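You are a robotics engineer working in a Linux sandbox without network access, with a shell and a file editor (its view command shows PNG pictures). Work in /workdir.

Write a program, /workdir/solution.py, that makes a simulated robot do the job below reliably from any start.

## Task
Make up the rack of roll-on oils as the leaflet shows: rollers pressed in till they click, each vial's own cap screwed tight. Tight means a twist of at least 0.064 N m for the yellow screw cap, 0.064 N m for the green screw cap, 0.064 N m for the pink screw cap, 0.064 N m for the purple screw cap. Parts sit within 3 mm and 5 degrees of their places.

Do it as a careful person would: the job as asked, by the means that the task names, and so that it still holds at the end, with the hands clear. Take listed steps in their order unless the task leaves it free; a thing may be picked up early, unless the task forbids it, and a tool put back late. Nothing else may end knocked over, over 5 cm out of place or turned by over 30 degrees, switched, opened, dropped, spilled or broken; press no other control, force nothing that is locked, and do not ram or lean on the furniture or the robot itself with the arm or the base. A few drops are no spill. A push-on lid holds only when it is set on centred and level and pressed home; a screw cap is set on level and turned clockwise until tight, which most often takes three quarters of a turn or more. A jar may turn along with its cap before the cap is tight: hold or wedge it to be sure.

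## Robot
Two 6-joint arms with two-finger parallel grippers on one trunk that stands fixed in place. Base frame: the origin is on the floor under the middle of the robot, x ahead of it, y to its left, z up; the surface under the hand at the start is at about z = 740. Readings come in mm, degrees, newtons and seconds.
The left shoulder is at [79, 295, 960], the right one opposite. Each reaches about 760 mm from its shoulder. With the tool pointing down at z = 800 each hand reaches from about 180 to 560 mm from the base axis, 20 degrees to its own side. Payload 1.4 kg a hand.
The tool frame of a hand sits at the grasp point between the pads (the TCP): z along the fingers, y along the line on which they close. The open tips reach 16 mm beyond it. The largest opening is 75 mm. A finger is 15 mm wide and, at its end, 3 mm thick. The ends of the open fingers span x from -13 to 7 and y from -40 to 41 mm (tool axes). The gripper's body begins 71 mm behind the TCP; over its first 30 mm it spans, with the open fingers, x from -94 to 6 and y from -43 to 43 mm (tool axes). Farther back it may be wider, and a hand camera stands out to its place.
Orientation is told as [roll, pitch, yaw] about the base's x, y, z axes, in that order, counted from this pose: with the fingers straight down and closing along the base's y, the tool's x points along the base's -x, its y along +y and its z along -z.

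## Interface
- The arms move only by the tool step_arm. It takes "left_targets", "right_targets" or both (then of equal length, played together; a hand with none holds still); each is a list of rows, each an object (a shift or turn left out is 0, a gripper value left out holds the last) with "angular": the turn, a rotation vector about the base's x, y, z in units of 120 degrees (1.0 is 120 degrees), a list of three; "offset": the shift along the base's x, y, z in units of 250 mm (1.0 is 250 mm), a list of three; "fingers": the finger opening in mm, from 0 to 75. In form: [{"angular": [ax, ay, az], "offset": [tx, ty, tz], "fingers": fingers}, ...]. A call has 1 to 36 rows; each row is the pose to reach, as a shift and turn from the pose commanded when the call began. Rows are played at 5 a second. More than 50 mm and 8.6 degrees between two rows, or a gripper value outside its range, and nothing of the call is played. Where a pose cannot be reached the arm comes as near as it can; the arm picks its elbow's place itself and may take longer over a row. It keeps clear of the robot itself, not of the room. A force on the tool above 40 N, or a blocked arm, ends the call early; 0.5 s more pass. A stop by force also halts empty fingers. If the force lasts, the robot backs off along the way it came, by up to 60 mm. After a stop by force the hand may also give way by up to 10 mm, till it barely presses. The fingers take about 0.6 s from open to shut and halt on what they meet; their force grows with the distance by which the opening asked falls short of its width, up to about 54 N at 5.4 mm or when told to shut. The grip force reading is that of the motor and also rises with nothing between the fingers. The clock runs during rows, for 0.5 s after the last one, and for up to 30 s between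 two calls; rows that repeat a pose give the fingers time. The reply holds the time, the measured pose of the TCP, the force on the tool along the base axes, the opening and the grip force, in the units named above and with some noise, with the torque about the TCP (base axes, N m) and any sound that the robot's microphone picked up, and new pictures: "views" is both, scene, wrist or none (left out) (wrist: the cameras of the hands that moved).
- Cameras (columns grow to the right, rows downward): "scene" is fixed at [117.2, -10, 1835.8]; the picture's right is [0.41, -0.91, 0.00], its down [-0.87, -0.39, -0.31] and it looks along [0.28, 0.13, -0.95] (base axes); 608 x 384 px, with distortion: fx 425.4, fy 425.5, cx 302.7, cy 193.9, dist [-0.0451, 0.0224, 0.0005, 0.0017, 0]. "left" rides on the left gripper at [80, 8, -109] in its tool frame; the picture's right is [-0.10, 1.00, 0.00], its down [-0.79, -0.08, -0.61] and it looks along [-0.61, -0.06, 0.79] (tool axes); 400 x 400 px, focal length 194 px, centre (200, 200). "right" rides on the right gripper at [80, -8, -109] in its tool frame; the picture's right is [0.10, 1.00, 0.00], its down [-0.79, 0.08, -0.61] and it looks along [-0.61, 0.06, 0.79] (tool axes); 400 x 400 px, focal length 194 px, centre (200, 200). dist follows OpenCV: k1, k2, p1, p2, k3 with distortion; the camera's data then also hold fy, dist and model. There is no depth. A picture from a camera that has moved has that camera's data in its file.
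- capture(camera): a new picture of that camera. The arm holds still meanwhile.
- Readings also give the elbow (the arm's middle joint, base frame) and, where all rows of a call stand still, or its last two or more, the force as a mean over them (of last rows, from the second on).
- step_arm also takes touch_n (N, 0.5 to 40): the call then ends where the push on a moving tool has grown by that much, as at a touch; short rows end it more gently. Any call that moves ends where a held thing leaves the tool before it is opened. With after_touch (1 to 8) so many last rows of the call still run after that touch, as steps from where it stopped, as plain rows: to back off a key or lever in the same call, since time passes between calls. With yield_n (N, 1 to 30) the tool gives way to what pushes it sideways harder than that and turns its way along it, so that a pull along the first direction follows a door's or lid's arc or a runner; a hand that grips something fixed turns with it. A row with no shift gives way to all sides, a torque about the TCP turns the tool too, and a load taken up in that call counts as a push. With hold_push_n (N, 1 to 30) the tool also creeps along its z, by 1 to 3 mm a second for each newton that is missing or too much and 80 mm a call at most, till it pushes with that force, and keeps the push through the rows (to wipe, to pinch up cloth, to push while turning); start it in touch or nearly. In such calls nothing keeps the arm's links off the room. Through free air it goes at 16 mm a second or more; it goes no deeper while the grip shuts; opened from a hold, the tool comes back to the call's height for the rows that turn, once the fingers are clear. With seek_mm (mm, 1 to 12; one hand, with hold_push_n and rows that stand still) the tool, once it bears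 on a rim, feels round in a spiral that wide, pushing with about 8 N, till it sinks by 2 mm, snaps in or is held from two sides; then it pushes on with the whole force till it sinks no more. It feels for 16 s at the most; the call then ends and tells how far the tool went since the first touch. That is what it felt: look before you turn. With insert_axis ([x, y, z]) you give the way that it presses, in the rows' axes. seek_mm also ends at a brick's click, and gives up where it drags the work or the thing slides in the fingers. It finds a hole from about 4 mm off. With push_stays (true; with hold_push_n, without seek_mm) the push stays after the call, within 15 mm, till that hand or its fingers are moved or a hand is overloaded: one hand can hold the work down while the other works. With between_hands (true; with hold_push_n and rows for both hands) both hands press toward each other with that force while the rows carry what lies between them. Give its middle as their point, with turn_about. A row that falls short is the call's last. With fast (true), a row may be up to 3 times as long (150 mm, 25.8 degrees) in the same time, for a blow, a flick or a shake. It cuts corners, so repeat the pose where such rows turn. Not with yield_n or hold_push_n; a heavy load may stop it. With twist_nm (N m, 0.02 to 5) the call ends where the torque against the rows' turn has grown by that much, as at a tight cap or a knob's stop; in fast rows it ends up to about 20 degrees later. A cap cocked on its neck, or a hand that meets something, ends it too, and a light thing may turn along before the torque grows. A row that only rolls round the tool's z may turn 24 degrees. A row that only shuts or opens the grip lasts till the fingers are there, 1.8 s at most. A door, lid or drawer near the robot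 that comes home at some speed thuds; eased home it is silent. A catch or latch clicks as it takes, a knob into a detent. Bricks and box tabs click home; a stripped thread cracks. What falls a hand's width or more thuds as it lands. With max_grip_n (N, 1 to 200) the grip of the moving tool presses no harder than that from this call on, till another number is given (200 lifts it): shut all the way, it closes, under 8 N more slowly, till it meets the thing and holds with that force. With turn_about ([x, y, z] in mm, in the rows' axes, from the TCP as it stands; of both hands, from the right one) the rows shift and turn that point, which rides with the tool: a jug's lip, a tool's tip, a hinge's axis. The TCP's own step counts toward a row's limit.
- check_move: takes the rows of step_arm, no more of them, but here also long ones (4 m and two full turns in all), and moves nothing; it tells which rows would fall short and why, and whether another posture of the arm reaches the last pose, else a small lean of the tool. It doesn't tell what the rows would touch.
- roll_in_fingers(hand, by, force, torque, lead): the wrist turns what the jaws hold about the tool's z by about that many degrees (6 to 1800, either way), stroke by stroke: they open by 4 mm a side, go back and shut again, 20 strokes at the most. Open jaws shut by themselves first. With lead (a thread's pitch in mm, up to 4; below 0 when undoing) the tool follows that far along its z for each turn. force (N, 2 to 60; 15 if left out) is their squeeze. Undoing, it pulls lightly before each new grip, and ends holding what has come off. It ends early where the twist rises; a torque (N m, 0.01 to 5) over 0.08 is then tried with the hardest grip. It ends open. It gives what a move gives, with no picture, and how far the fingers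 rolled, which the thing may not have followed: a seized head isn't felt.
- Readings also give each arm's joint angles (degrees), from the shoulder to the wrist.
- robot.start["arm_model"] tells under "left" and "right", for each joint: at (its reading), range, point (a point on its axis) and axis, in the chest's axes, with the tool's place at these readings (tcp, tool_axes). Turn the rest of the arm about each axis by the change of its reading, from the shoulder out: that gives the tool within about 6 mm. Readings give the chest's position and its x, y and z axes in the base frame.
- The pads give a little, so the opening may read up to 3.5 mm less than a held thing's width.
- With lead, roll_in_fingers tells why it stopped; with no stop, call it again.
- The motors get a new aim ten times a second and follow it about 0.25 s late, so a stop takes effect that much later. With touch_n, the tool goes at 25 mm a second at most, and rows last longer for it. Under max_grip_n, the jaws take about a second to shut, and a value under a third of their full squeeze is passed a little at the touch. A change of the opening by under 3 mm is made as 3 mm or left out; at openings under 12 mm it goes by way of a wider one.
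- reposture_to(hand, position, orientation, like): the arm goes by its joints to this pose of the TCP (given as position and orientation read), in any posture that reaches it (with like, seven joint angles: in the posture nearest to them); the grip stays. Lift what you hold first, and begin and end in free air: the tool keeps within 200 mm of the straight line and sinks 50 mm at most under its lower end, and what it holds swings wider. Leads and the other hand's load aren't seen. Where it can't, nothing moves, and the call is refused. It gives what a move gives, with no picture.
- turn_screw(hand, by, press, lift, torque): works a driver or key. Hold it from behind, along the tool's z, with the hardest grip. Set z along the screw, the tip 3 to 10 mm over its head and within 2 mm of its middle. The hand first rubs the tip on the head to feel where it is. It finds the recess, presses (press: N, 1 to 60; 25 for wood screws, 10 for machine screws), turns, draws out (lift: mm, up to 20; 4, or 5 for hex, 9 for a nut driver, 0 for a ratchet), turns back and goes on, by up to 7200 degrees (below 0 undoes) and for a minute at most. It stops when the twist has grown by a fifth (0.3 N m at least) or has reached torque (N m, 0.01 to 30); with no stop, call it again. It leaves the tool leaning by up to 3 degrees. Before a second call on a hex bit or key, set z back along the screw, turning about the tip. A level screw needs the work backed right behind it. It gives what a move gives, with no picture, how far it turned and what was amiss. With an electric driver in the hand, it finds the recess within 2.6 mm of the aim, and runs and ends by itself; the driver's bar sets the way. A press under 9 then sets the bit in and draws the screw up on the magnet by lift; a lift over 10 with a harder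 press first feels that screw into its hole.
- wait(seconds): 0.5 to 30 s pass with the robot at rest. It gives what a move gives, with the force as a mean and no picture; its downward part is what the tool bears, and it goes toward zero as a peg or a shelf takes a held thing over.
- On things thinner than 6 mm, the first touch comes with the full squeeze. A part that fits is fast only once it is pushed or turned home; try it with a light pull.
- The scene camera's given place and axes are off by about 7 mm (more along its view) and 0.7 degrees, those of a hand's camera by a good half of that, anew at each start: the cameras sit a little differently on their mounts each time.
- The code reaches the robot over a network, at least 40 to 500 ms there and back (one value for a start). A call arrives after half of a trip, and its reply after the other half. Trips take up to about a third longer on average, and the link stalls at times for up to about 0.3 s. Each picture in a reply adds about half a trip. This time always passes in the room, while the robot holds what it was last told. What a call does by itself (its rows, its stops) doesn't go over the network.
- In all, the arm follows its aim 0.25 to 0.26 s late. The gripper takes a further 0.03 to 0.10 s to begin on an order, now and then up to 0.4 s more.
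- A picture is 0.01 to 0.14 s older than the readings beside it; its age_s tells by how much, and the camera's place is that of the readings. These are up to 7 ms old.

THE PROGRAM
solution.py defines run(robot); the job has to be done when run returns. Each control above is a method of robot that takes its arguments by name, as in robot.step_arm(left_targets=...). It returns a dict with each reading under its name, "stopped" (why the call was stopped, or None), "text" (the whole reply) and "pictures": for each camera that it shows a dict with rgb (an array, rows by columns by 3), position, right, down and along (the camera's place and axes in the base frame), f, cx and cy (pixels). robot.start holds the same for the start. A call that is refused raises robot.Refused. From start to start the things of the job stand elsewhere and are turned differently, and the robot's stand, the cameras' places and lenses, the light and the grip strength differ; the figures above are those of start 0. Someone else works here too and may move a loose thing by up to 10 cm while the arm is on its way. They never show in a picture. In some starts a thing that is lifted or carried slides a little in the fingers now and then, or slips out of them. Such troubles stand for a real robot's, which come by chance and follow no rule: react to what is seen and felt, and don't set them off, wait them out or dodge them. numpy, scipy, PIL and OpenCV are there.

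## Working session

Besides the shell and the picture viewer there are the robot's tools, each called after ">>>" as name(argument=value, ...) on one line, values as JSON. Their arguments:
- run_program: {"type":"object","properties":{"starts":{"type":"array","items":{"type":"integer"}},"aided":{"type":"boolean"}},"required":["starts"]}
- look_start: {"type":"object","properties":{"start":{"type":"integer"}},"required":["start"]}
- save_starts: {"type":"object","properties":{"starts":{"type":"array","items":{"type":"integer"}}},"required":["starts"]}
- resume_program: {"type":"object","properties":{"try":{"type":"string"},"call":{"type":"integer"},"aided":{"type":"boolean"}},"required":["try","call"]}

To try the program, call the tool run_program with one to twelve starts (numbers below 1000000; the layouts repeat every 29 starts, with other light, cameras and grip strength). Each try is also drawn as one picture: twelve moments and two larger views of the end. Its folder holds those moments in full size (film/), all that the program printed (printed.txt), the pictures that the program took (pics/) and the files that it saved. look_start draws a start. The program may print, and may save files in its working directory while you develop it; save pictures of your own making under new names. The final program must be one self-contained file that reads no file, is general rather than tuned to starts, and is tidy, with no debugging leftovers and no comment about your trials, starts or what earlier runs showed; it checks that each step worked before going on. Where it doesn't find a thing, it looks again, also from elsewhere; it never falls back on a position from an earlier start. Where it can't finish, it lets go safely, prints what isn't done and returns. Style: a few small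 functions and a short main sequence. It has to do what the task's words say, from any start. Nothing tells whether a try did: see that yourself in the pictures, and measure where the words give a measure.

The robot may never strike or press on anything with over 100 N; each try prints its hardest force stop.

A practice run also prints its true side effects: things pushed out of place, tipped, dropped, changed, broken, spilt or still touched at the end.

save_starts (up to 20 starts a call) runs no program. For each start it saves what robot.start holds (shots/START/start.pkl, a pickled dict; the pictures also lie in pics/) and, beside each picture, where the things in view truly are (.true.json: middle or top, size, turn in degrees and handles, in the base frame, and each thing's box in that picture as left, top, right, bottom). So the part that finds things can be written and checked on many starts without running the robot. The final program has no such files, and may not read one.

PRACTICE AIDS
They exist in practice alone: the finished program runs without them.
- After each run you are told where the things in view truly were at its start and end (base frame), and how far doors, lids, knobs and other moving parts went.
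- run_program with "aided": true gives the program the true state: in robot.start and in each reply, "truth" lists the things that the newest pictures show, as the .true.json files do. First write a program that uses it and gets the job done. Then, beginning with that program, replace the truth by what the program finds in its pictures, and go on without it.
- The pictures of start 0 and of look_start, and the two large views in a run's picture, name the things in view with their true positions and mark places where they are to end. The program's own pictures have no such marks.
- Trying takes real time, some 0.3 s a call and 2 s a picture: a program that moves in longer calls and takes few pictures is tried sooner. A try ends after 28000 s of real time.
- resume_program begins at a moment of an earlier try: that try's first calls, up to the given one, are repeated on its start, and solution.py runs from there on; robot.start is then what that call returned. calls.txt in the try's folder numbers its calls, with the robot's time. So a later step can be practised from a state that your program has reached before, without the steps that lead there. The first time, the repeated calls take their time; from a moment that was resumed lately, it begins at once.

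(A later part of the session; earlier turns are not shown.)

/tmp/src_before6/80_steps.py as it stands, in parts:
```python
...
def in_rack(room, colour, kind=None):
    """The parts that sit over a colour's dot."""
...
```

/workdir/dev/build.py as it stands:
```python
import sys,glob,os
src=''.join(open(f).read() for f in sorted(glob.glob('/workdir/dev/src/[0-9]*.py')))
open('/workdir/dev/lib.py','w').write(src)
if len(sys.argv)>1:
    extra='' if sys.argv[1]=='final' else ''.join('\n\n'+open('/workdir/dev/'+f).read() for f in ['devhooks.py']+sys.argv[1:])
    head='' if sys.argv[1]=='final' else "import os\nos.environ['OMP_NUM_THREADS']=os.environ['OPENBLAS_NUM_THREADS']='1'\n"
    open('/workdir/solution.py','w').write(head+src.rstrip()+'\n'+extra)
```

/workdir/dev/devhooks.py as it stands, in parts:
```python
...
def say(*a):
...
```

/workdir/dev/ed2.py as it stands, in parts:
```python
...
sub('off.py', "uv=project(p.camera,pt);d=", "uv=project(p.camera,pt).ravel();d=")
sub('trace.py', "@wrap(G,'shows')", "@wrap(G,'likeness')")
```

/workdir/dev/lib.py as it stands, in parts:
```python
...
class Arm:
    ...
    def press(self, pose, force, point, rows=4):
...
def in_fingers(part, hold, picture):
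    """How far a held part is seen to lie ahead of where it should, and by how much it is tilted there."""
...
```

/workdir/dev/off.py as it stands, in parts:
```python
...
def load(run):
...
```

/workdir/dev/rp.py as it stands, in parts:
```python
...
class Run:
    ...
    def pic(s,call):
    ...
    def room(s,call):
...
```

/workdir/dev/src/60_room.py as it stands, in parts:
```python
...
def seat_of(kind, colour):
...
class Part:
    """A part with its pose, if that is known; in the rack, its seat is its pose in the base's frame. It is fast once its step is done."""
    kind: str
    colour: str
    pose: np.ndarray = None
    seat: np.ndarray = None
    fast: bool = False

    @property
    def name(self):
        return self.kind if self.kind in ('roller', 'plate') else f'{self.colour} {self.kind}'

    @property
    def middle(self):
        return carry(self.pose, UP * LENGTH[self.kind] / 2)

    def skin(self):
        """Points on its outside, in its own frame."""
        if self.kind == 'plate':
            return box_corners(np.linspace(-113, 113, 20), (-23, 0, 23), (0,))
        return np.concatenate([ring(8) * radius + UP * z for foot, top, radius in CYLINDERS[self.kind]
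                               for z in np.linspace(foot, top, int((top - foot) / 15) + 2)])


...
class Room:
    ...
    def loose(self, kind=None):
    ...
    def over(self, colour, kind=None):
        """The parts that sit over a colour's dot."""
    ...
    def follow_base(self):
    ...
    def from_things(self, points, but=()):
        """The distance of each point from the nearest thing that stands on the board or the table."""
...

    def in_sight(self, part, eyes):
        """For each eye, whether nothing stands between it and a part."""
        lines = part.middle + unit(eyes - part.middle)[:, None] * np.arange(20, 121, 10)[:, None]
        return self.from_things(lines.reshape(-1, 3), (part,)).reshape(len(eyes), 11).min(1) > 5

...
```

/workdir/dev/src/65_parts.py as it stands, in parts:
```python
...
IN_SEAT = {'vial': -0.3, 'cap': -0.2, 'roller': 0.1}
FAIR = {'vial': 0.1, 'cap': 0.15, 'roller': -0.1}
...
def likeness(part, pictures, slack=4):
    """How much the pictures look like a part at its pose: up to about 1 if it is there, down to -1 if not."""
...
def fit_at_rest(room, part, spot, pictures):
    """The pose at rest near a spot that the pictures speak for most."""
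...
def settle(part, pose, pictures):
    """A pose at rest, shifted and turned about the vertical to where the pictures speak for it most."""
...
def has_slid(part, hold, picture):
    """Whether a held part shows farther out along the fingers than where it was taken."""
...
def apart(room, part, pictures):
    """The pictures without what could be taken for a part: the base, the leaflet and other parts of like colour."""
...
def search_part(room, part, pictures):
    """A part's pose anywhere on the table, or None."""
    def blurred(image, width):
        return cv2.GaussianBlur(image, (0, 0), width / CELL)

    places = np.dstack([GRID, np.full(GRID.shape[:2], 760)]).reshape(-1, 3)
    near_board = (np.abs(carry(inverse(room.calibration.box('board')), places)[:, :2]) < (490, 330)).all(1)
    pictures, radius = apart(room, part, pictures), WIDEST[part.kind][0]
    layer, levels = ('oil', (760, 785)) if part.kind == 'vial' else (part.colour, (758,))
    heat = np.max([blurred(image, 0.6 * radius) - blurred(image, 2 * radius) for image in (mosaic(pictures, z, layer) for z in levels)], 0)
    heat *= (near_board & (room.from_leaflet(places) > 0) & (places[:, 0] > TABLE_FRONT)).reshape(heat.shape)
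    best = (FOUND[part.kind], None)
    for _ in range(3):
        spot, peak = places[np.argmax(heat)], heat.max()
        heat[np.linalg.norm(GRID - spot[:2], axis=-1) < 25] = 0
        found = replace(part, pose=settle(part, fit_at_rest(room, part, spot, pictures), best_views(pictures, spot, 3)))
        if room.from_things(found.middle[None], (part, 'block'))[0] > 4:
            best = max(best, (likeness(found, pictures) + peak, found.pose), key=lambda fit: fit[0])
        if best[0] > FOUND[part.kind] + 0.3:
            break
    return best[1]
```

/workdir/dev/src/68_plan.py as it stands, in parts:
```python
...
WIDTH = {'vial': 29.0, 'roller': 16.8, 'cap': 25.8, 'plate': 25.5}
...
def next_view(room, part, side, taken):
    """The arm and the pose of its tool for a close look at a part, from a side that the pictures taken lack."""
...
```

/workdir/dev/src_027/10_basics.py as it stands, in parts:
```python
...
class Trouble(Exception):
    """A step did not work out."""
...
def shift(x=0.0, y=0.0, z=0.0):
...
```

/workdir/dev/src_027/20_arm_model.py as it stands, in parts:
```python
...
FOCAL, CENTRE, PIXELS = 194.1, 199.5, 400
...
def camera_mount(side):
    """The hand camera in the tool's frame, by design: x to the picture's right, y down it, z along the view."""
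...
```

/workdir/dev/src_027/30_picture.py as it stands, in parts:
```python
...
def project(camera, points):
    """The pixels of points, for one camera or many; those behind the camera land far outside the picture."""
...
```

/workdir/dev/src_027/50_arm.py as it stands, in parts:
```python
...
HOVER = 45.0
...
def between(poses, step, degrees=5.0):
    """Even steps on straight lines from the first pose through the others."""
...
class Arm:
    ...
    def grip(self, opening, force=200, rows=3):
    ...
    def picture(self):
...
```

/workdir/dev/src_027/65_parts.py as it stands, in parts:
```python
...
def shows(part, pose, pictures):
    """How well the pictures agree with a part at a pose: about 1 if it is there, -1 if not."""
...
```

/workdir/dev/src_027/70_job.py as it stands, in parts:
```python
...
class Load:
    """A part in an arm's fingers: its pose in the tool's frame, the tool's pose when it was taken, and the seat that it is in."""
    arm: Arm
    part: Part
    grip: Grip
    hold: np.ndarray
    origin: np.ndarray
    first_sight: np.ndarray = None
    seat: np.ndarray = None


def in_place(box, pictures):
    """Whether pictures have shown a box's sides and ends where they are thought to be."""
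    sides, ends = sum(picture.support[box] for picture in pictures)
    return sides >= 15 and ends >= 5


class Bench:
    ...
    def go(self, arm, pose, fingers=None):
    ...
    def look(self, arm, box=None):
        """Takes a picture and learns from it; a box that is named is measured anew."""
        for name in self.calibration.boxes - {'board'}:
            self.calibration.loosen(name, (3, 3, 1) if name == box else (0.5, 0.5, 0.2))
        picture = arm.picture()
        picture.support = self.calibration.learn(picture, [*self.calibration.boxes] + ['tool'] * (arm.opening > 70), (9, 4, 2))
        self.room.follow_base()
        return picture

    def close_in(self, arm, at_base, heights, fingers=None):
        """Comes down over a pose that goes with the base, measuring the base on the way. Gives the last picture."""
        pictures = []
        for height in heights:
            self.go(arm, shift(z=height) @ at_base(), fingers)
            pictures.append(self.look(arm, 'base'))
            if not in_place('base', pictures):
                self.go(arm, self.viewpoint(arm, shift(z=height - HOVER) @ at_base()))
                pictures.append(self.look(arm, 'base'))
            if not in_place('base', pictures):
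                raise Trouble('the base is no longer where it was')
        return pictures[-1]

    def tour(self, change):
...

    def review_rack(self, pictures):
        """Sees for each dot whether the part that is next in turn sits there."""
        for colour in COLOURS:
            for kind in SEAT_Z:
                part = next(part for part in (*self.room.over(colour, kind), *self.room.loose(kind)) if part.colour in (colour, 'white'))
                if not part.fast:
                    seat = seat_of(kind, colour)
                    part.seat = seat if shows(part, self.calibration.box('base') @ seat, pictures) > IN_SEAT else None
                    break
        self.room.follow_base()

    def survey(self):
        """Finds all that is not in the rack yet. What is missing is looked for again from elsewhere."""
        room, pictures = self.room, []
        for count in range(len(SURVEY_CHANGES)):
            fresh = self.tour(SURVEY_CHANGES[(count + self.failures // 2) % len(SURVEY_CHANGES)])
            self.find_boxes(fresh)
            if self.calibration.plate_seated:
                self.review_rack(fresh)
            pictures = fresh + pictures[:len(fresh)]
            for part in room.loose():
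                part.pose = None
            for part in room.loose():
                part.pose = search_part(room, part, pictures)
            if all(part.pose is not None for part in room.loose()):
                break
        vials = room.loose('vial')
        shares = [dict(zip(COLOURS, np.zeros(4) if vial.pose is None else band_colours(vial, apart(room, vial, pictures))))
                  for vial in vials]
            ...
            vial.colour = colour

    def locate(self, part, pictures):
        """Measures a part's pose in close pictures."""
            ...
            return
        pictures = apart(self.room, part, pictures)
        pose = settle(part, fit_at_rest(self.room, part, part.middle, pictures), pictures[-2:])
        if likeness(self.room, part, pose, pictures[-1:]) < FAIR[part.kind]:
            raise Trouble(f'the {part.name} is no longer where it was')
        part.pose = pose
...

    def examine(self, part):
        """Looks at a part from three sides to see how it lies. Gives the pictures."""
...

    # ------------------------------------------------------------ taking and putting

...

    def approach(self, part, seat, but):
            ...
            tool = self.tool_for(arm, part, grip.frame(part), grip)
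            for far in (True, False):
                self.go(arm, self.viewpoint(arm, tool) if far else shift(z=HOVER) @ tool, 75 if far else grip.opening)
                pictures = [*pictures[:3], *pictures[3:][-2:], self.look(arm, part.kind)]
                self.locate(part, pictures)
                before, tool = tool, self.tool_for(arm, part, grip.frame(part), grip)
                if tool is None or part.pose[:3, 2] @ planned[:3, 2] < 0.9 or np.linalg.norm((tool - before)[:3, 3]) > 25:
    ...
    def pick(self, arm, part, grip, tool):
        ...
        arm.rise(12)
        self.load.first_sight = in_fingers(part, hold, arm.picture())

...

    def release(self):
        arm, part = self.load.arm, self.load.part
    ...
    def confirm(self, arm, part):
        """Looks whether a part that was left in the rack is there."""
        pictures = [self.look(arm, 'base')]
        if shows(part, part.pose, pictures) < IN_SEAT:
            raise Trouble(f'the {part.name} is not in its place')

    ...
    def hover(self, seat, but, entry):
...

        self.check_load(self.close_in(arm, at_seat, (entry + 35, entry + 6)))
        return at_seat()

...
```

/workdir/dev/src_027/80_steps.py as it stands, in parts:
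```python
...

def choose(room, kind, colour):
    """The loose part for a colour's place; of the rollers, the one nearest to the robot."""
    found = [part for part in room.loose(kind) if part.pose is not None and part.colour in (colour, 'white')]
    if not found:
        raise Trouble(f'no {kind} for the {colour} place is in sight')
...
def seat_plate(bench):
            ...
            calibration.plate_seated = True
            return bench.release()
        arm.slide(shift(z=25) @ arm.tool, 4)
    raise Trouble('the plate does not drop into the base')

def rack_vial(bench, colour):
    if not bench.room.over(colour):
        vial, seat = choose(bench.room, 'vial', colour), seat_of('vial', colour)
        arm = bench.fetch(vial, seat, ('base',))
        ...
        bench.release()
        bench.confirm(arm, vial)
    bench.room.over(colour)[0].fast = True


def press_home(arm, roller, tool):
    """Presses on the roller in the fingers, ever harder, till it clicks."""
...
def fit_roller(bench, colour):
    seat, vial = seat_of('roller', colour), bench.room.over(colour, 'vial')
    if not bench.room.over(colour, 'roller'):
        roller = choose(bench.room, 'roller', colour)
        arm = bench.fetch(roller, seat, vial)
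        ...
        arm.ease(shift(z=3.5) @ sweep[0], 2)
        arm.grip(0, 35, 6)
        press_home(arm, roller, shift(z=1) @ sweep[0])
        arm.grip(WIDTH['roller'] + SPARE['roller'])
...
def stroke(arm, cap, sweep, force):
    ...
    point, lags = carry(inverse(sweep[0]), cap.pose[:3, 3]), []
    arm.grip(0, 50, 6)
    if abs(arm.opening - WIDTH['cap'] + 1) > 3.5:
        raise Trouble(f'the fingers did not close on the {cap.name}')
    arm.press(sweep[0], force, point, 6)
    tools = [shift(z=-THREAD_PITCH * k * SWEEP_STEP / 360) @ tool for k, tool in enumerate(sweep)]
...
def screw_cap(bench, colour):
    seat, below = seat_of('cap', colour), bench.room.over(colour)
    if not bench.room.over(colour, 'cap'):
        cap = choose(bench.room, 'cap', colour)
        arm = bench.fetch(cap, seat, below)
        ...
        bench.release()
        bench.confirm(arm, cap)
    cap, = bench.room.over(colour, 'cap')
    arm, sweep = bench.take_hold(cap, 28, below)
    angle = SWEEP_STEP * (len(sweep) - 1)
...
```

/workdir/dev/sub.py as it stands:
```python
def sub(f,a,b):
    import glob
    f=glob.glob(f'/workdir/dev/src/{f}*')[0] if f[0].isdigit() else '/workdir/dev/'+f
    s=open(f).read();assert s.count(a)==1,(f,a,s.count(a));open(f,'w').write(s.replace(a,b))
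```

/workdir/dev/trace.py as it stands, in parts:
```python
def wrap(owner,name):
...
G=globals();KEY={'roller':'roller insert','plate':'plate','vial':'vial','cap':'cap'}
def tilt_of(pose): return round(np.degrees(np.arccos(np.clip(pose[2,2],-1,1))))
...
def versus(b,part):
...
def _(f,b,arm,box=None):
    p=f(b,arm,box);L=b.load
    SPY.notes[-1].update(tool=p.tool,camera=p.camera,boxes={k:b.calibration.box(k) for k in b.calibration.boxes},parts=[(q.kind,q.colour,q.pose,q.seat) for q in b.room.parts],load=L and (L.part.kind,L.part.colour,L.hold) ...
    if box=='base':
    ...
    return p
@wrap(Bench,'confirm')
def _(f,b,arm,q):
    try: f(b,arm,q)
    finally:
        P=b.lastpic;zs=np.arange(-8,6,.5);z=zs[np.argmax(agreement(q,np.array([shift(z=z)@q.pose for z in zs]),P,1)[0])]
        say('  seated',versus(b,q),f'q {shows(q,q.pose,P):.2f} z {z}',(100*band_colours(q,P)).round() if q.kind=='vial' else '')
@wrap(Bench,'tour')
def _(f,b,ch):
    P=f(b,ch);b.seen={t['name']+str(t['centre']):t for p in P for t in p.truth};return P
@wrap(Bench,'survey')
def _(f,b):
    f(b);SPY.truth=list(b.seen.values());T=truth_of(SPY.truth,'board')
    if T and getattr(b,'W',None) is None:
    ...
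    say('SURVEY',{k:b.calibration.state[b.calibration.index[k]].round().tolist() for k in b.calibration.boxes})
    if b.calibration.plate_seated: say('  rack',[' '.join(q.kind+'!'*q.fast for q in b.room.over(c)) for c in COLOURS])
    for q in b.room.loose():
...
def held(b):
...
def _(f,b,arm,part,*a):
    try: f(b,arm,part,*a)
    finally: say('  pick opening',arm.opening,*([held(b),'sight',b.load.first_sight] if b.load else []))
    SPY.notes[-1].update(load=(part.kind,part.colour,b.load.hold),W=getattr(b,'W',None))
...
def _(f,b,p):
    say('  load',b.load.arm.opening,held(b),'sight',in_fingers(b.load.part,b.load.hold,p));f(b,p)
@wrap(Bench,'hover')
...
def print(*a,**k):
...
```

```bash
cd /workdir/dev; cat > e2.py <<'EOF'
from sub import sub
sub('70_',"""    first_sight: np.ndarray = None
""","")
sub('70_','''def in_place(box, pictures):
    """Whether pictures have shown a box's sides and ends where they are thought to be."""
    sides, ends = sum(picture.support[box] for picture in pictures)
    return sides >= 15 and ends >= 5
''','''def in_place(box, pictures, with_ends=True):
    """Whether pictures have shown a box's sides and ends where they are thought to be."""
    sides, ends = sum(picture.support[box] for picture in pictures)
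    return sides >= 15 and (ends >= 5 or not with_ends)
''')
sub('70_','''        self.room.follow_base()
        return picture

    def close_in(self, arm, at_base, heights, fingers=None):
        """Comes down over a pose that goes with the base, measuring the base on the way. Gives the last picture."""''','''        self.room.follow_base()
        if self.load:
            self.check_load(picture)
        return picture

    def look_round(self, part):
        """Close pictures of a part from three sides."""
        pictures, side = [], self.busy
        for _ in range(3):
            side, tool = next_view(self.room, part, side, pictures)
            self.go(self.arms[side], tool, 75)
            pictures.append(self.look(self.arms[side]))
        return pictures

    def close_in(self, arm, at_base, heights, fingers=None):
        """Comes down over a pose that goes with the base, measuring the base on the way."""''')
sub('70_','''            if not in_place('base', pictures):
                self.go(arm, self.viewpoint''','''            if len(pictures) == 1 and not in_place('base', pictures):
                self.go(arm, self.viewpoint''')
sub('70_','''            if not in_place('base', pictures):
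                raise Trouble('the base is no longer where it was')
        return pictures[-1]
''','''            if not in_place('base', pictures, not self.calibration.plate_seated):
                raise Trouble('the base is no longer where it was')
''')
s=open('src/70_job.py').read()
a=s.index('    def review_rack');b=s.index('    def survey')
open('src/70_job.py','w').write(s[:a]+s[b:])
sub('70_','''            if self.calibration.plate_seated:
                self.review_rack(fresh)
''','''            room.follow_base()
''')
sub('70_','''        pictures = apart(self.room, part, pictures)
        pose = settle(part, fit_at_rest(self.room, part, part.middle, pictures), pictures[-2:])
        if likeness(self.room, part, pose, pictures[-1:]) < FAIR[part.kind]:
''','''        pictures = apart(self.room, part, [picture for picture in pictures if self.sees(picture.camera, part)] or pictures)
        pose = settle(part, fit_at_rest(self.room, part, part.middle, pictures), pictures[-2:])
        if likeness(replace(part, pose=pose), pictures[-1:]) < FAIR[part.kind] or self.room.is_taken(part, pose):
''')
s=open('src/70_job.py').read()
a=s.index('    def examine');b=s.index('    # ------------------------------------------------------------ taking')
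open('src/70_job.py','w').write(s[:a]+'''    def review(self, part, seat):
        """Looks from three sides whether a part is in a seat, and takes note of that."""
        part.seat = seat
        self.room.follow_base()
        if likeness(part, self.look_round(part), 2) < IN_SEAT[part.kind]:
            part.seat = part.pose = None

'''+s[b:])
sub('70_','''    def locate(self, part, pictures):''','''    def sees(self, camera, part):
        """Whether a camera has a part in its picture, with nothing in between."""
        return np.abs(project(camera, part.middle[None]) - CENTRE).max() < 190 and self.room.in_sight(part, camera[None, :3, 3])[0]

    def locate(self, part, pictures):''')
sub('70_','''        pictures = []
        for _ in range(5):
            if part.pose[2, 2] < 0.99 and len(pictures) < 3:
                pictures = self.examine(part)
''','''        round_about, near, hidden = [], [], False
        for _ in range(6):
            if (hidden or part.pose[2, 2] < 0.99) and not round_about:
                round_about, near = self.look_round(part), []
                self.locate(part, round_about)
''')
sub('70_','''            for far in (True, False):
''','''            hidden = part.kind != 'plate' and not self.sees(shift(z=HOVER) @ tool @ camera_mount(side), part)
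            if hidden and not round_about:
                continue
            for far in (True, False):
''')
sub('70_','''                pictures = [*pictures[:3], *pictures[3:][-2:], self.look(arm, part.kind)]
                self.locate(part, pictures)
''','''                near = [*near[-2:], self.look(arm, part.kind)]
                self.locate(part, round_about + near)
''')
s=open('src/70_job.py').read()
a=s.index('        self.load.first_sight =');b=s.index('    def release')
open('src/70_job.py','w').write(s[:a]+'''        self.check_load(arm.picture())

    def check_load(self, picture):
        """Makes sure that the load sits in the fingers as it was taken."""
        arm, part = self.load.arm, self.load.part
        if arm.opening < WIDTH[part.kind] - 6 or part.kind != 'plate' and has_slid(part, self.load.hold, picture):
            raise Trouble(f'the {part.name} has slid in the fingers')

'''+s[b:])
sub('70_','''        """Looks whether a part that was left in the rack is there."""
        pictures = [self.look(arm, 'base')]
        if shows(part, part.pose, pictures) < IN_SEAT:
            raise''','''        """Makes sure that a part that was left in the rack is there."""
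        if likeness(part, [self.look(arm, 'base')], 2) < IN_SEAT[part.kind]:
            self.review(part, part.seat)
        if part.seat is None:
            raise''')
sub('70_','''        self.check_load(self.close_in(arm, at_seat, (entry + 35, entry + 6)))
''','''        self.close_in(arm, at_seat, (entry + 35, entry + 6))
''')
sub('60_','''    def in_sight(self''','''    def is_taken(self, part, pose):
        """Whether something else is where a part's middle would be at a pose."""
        return self.from_things(replace(part, pose=pose).middle[None], (part, 'block'))[0] < 4

    def in_sight(self''')
sub('65_',"if room.from_things(found.middle[None], (part, 'block'))[0] > 4:","if not room.is_taken(part, found.pose):")

sub('80_','''def choose(room, kind, colour):
    """The loose part for a colour's place; of the rollers, the one nearest to the robot."""
    found = [part for part in room.loose(kind) if part.pose is not None and part.colour in (colour, 'white')]
''','''def in_rack(bench, kind, colour):
    """Whether a kind of part is over a colour's dot. One that is missing from the table may have dropped in there."""
    missing = [part for part in bench.room.loose(kind) if part.pose is None and part.colour in (colour, 'white')]
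    if missing and not bench.room.over(colour, kind):
        bench.review(missing[0], seat_of(kind, colour))
    return bool(bench.room.over(colour, kind))


def choose(room, kind, colour):
    """The loose part for a colour's place; of the rollers, the one nearest to the robot."""
    found = [part for part in room.loose(kind) if part.pose is not None and part.colour in (colour, 'white')]
''')
sub('80_',"    if not bench.room.over(colour):\n","    if not in_rack(bench, 'vial', colour):\n")
sub('80_',"""        bench.confirm(arm, vial)
    bench.room.over(colour)[0].fast = True
""","""        bench.confirm(arm, vial)
""")
sub('80_',"    if not bench.room.over(colour, 'roller'):\n","    if not in_rack(bench, 'roller', colour):\n")
sub('80_',"    if not bench.room.over(colour, 'cap'):\n","    if not in_rack(bench, 'cap', colour):\n")
sub('80_',"""        bench.release()
        bench.confirm(arm, roller)
""","""        bench.release()
""")
sub('80_',"""        arm.grip(0, 35, 6)
""","""        grip_in_rack(arm, roller, 35)
""")
sub('80_',"""    arm.grip(0, 50, 6)
    if abs(arm.opening - WIDTH['cap'] + 1) > 3.5:
        raise Trouble(f'the fingers did not close on the {cap.name}')
""","""    grip_in_rack(arm, cap, 50)
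""")
sub('80_','''def press_home(''','''def grip_in_rack(arm, part, force):
    """Shuts the fingers on a part in the rack, and feels whether it is there."""
    arm.grip(0, force, 6)
    if arm.opening < WIDTH[part.kind] - 5.5:
        part.seat = None
    if abs(arm.opening - WIDTH[part.kind] + 1) > 3.5:
        raise Trouble(f'the fingers did not close on the {part.name}')


def press_home(''')
sub('80_',"""    bench.confirm(arm, cap)
    cap.fast = True
""","""    bench.confirm(arm, cap)
""")
EOF
python3 e2.py && sed -i 's/\.fast\b/.clicked/g; s/    fast: bool = False/    clicked: bool = False/; s/ It is fast once its step is done\.//' src/*.py && grep -n "clicked" src/*.py; grep -n "def likeness" -A8 src_027/65_parts.py; grep -n "sight\|opening" /workdir/runs/027_start4[1-3]/trace.txt | grep -i "pick" | head -5
```

```text
src/60_room.py:22:    clicked: bool = False
src/80_steps.py:73:        clicked = roller.clicked
src/80_steps.py:77:            roller.clicked = 'snap' in arm.heard or 'click' in arm.heard
src/80_steps.py:78:        if clicked:
src/80_steps.py:91:        if not roller.clicked and arm.tool[2, 3] - tool[2, 3] > 5:
src/80_steps.py:96:    if not roller.clicked:
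src/80_steps.py:103:    if not roller.clicked:
src/80_steps.py:166:    for step, lack in ((rack_vial, 'is not in the rack'), (fit_roller, 'has no roller clicked in'), (screw_cap, 'is not capped tight')):
131:def likeness(room, part, pose, pictures):
132-    """How much the pictures look like a loose part at a pose that nothing else takes up."""
133-    middle = replace(part, pose=pose).middle
134-    if room.from_things(middle[None], (part, 'block'))[0] < 4:
135-        return -1.0
136-    if part.kind == 'vial':
137-        return shows(part, pose, pictures)
138-    votes, most = evidence(part, pose[None], best_views(pictures, middle, 5), 4)[:, 0]
139-    return (votes - 10) / (most + 10)
/workdir/runs/027_start41/trace.txt:7:  47    90   pick opening 24.5 true-est in tool [0.9 1.7 0.6] T1/1 sight [0. 0.]
/workdir/runs/027_start41/trace.txt:19:  64   122   pick opening 27.9 true-est in tool [ 1.7 -0.2 -0.3] T1/1 sight [0. 0.]
/workdir/runs/027_start41/trace.txt:35:  83   154   pick opening 28.0 true-est in tool [ 1.   0.7 -0.4] T1/0 sight [-0.4  0. ]
/workdir/runs/027_start41/trace.txt:51: 102   187   pick opening 28.0 true-est in tool [ 1.8  0.4 -0.4] T1/1 sight [-0.2  2.2]
/workdir/runs/027_start41/trace.txt:68: 127   236   pick opening 27.5 true-est in tool [-0.1  1.6  1.2] T91/90 sight [-0.2 -2.2]
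```

```bash
cd /workdir/dev; cat > e3.py <<'EOF'
from sub import sub
sub('80_',"""        clicked = roller.clicked
        try:
            arm.press(shift(z=-1) @ tool, force, point)
        finally:
            roller.clicked = 'snap' in arm.heard or 'click' in arm.heard
        if clicked:
            break
""","""        already = roller.clicked
        try:
            arm.press(shift(z=-1) @ tool, force, point)
        finally:
            roller.clicked = 'snap' in arm.heard or 'click' in arm.heard
        if already:
            break
""")
s=open('trace.py').read()
a=s.index("@wrap(Bench,'confirm')");b=s.index("@wrap(Bench,'tour')")
s=s[:a]+'''@wrap(Bench,'confirm')
def _(f,b,arm,q):
    p=q.pose
    try: f(b,arm,q)
    finally: say('  seated',versus(b,replace(q,pose=p)),LASTFIT)
@wrap(Bench,'review')
def _(f,b,q,seat):
    say('  !! review',q.name,G.get('LASTFIT'));f(b,q,seat);say('  !! reviewed',q.name,LASTFIT,q.seat is not None)
@wrap(Bench,'look_round')
def _(f,b,q):
    say('  look round',q.name,'T',tilt_of(q.pose));return f(b,q)
'''+s[b:]
s=s.replace("q.kind+'!'*q.fast","q.kind+'!'*q.clicked").replace("[held(b),'sight',b.load.first_sight]","[held(b)]")
s=s.replace("""    say('  load',b.load.arm.opening,held(b),'sight',in_fingers(b.load.part,b.load.hold,p));f(b,p)""",
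"""    say('  load',b.load.arm.opening,held(b));f(b,p)""")
s=s.replace("""    p=f(b,arm,box);L=b.load
""","""    L=b.load;p=f(b,arm,box)
""")
open('trace.py','w').write(s)
EOF
python3 e3.py; python3 build.py trace.py; python3 -m pyflakes lib.py 2>/dev/null | head; python3 -c "import lib"; cat t68.py | head -40; cat t69.py | head -40
```

```text
from rp import *
import collections
np.set_printoptions(precision=1,suppress=True,linewidth=200)
KEY={'roller':'roller insert','vial':'vial','cap':'cap'}
def slid(part,hold,p,slack):
    S=np.arange(-8,22,.75);poses=p.tool@np.array([shift(z=s) for s in S])@hold;v,m=evidence(part,poses,[p],slack)
    k=np.argmax(v);return S[k],(v[k]-10)/(m[k]+10),(v[k]-v[np.abs(S)<3.5].max())/(m[k]+10)
D=collections.defaultdict(list)
for d in sorted(glob.glob('../runs/02[47]_start*')):
    R=Run(os.path.basename(d))
    for c,n in R.N.items():
        L=n.get('load')
        if not L or L[0]=='plate' or c not in R.F: continue
        p=R.pic(c);part=Part(L[0],L[1]);up=(p.tool@L[2])[2,2]>.9
        D[L[0],up].append((*slid(part,L[2],p,0),d[8:]+' '+str(c)))
for k,v in sorted(D.items()):
    A=np.array([a[:3] for a in v]);print(k,len(v),'slide',np.percentile(A[:,0],[0,2,10,50,90,98,100]),'q',np.percentile(A[:,1],[0,2,10,50]).round(2).tolist())
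    print('   ',[(a[3],a[0],round(a[1],2),round(a[2],2)) for a in v if abs(a[0])>4.5][:14])
from rp import *
import collections
np.set_printoptions(precision=2,suppress=True,linewidth=200)
out=[];rng=np.random.default_rng(0)
for d in sorted(glob.glob('../runs/02[47]_start*')):
    if d.endswith('27_start40'): continue
    R=Run(os.path.basename(d))
    for c,n in R.N.items():
        if 'parts' not in n or 'plate' in n['boxes'] or c not in R.F or n['support']['base'][0]<15 or n.get('load') or rng.random()<.3: continue
        p=R.pic(c);room=R.room(c);B=n['boxes']['base']
        for col in COLOURS:
            have=[q.kind for q in room.over(col)]
            for k,kind in enumerate(SEAT_Z):
                if len(have) not in (k,k+1): continue
                part=Part(kind,'white' if kind=='roller' else col,B@seat_of(kind,col));dist=np.linalg.norm(p.camera[:3,3]-part.middle)
                if dist>260 or not best_views([p],part.middle,1): continue
                v,m=evidence(part,part.pose[None],[p],2.0)[:,0]
                out.append((kind,len(have)>k,dist,shows(part,part.pose,[p]),(v-10)/(m+10),unit(p.camera[:3,3]-part.middle)[2],d[8:]+' '+str(c)+col))
pickle.dump(out,open('/tmp/seat.pkl','wb'))
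for kind in SEAT_Z:
    for there in (1,0):
        S=[o for o in out if o[0]==kind and o[1]==there];A=np.array([o[3:5] for o in S]);P=[0,1,5,50] if there else [50,95,99,100]
        print(kind,there,len(S),'shows',np.percentile(A[:,0],P),'edge',np.percentile(A[:,1],P))
```

```bash
cd /workdir/dev; nproc; cat > t70.py <<'EOF'
from rp import *
import collections
D=collections.defaultdict(list)
for d in sorted(glob.glob('../runs/027_start*')):
    R=Run(os.path.basename(d))
    for c,n in R.N.items():
        L=n.get('load')
        if not L or L[0]=='plate' or c not in R.F: continue
        p=R.pic(c);part=Part(L[0],L[1]);t=time.process_time()
        D[L[0]].append((has_slid(part,L[2],p),time.process_time()-t,d[8:]+' '+str(c)))
for k,v in D.items(): print(k,len(v),np.mean([a[1] for a in v]),[a[2] for a in v if a[0]])
EOF
sed -i '1a import time' t70.py; timeout 550 python3 t70.py; cp -r src src_031
```

```text
2
vial 159 0.020754461471697953 []
roller 186 0.008028202774193638 []
cap 139 0.007072962661870282 []
```

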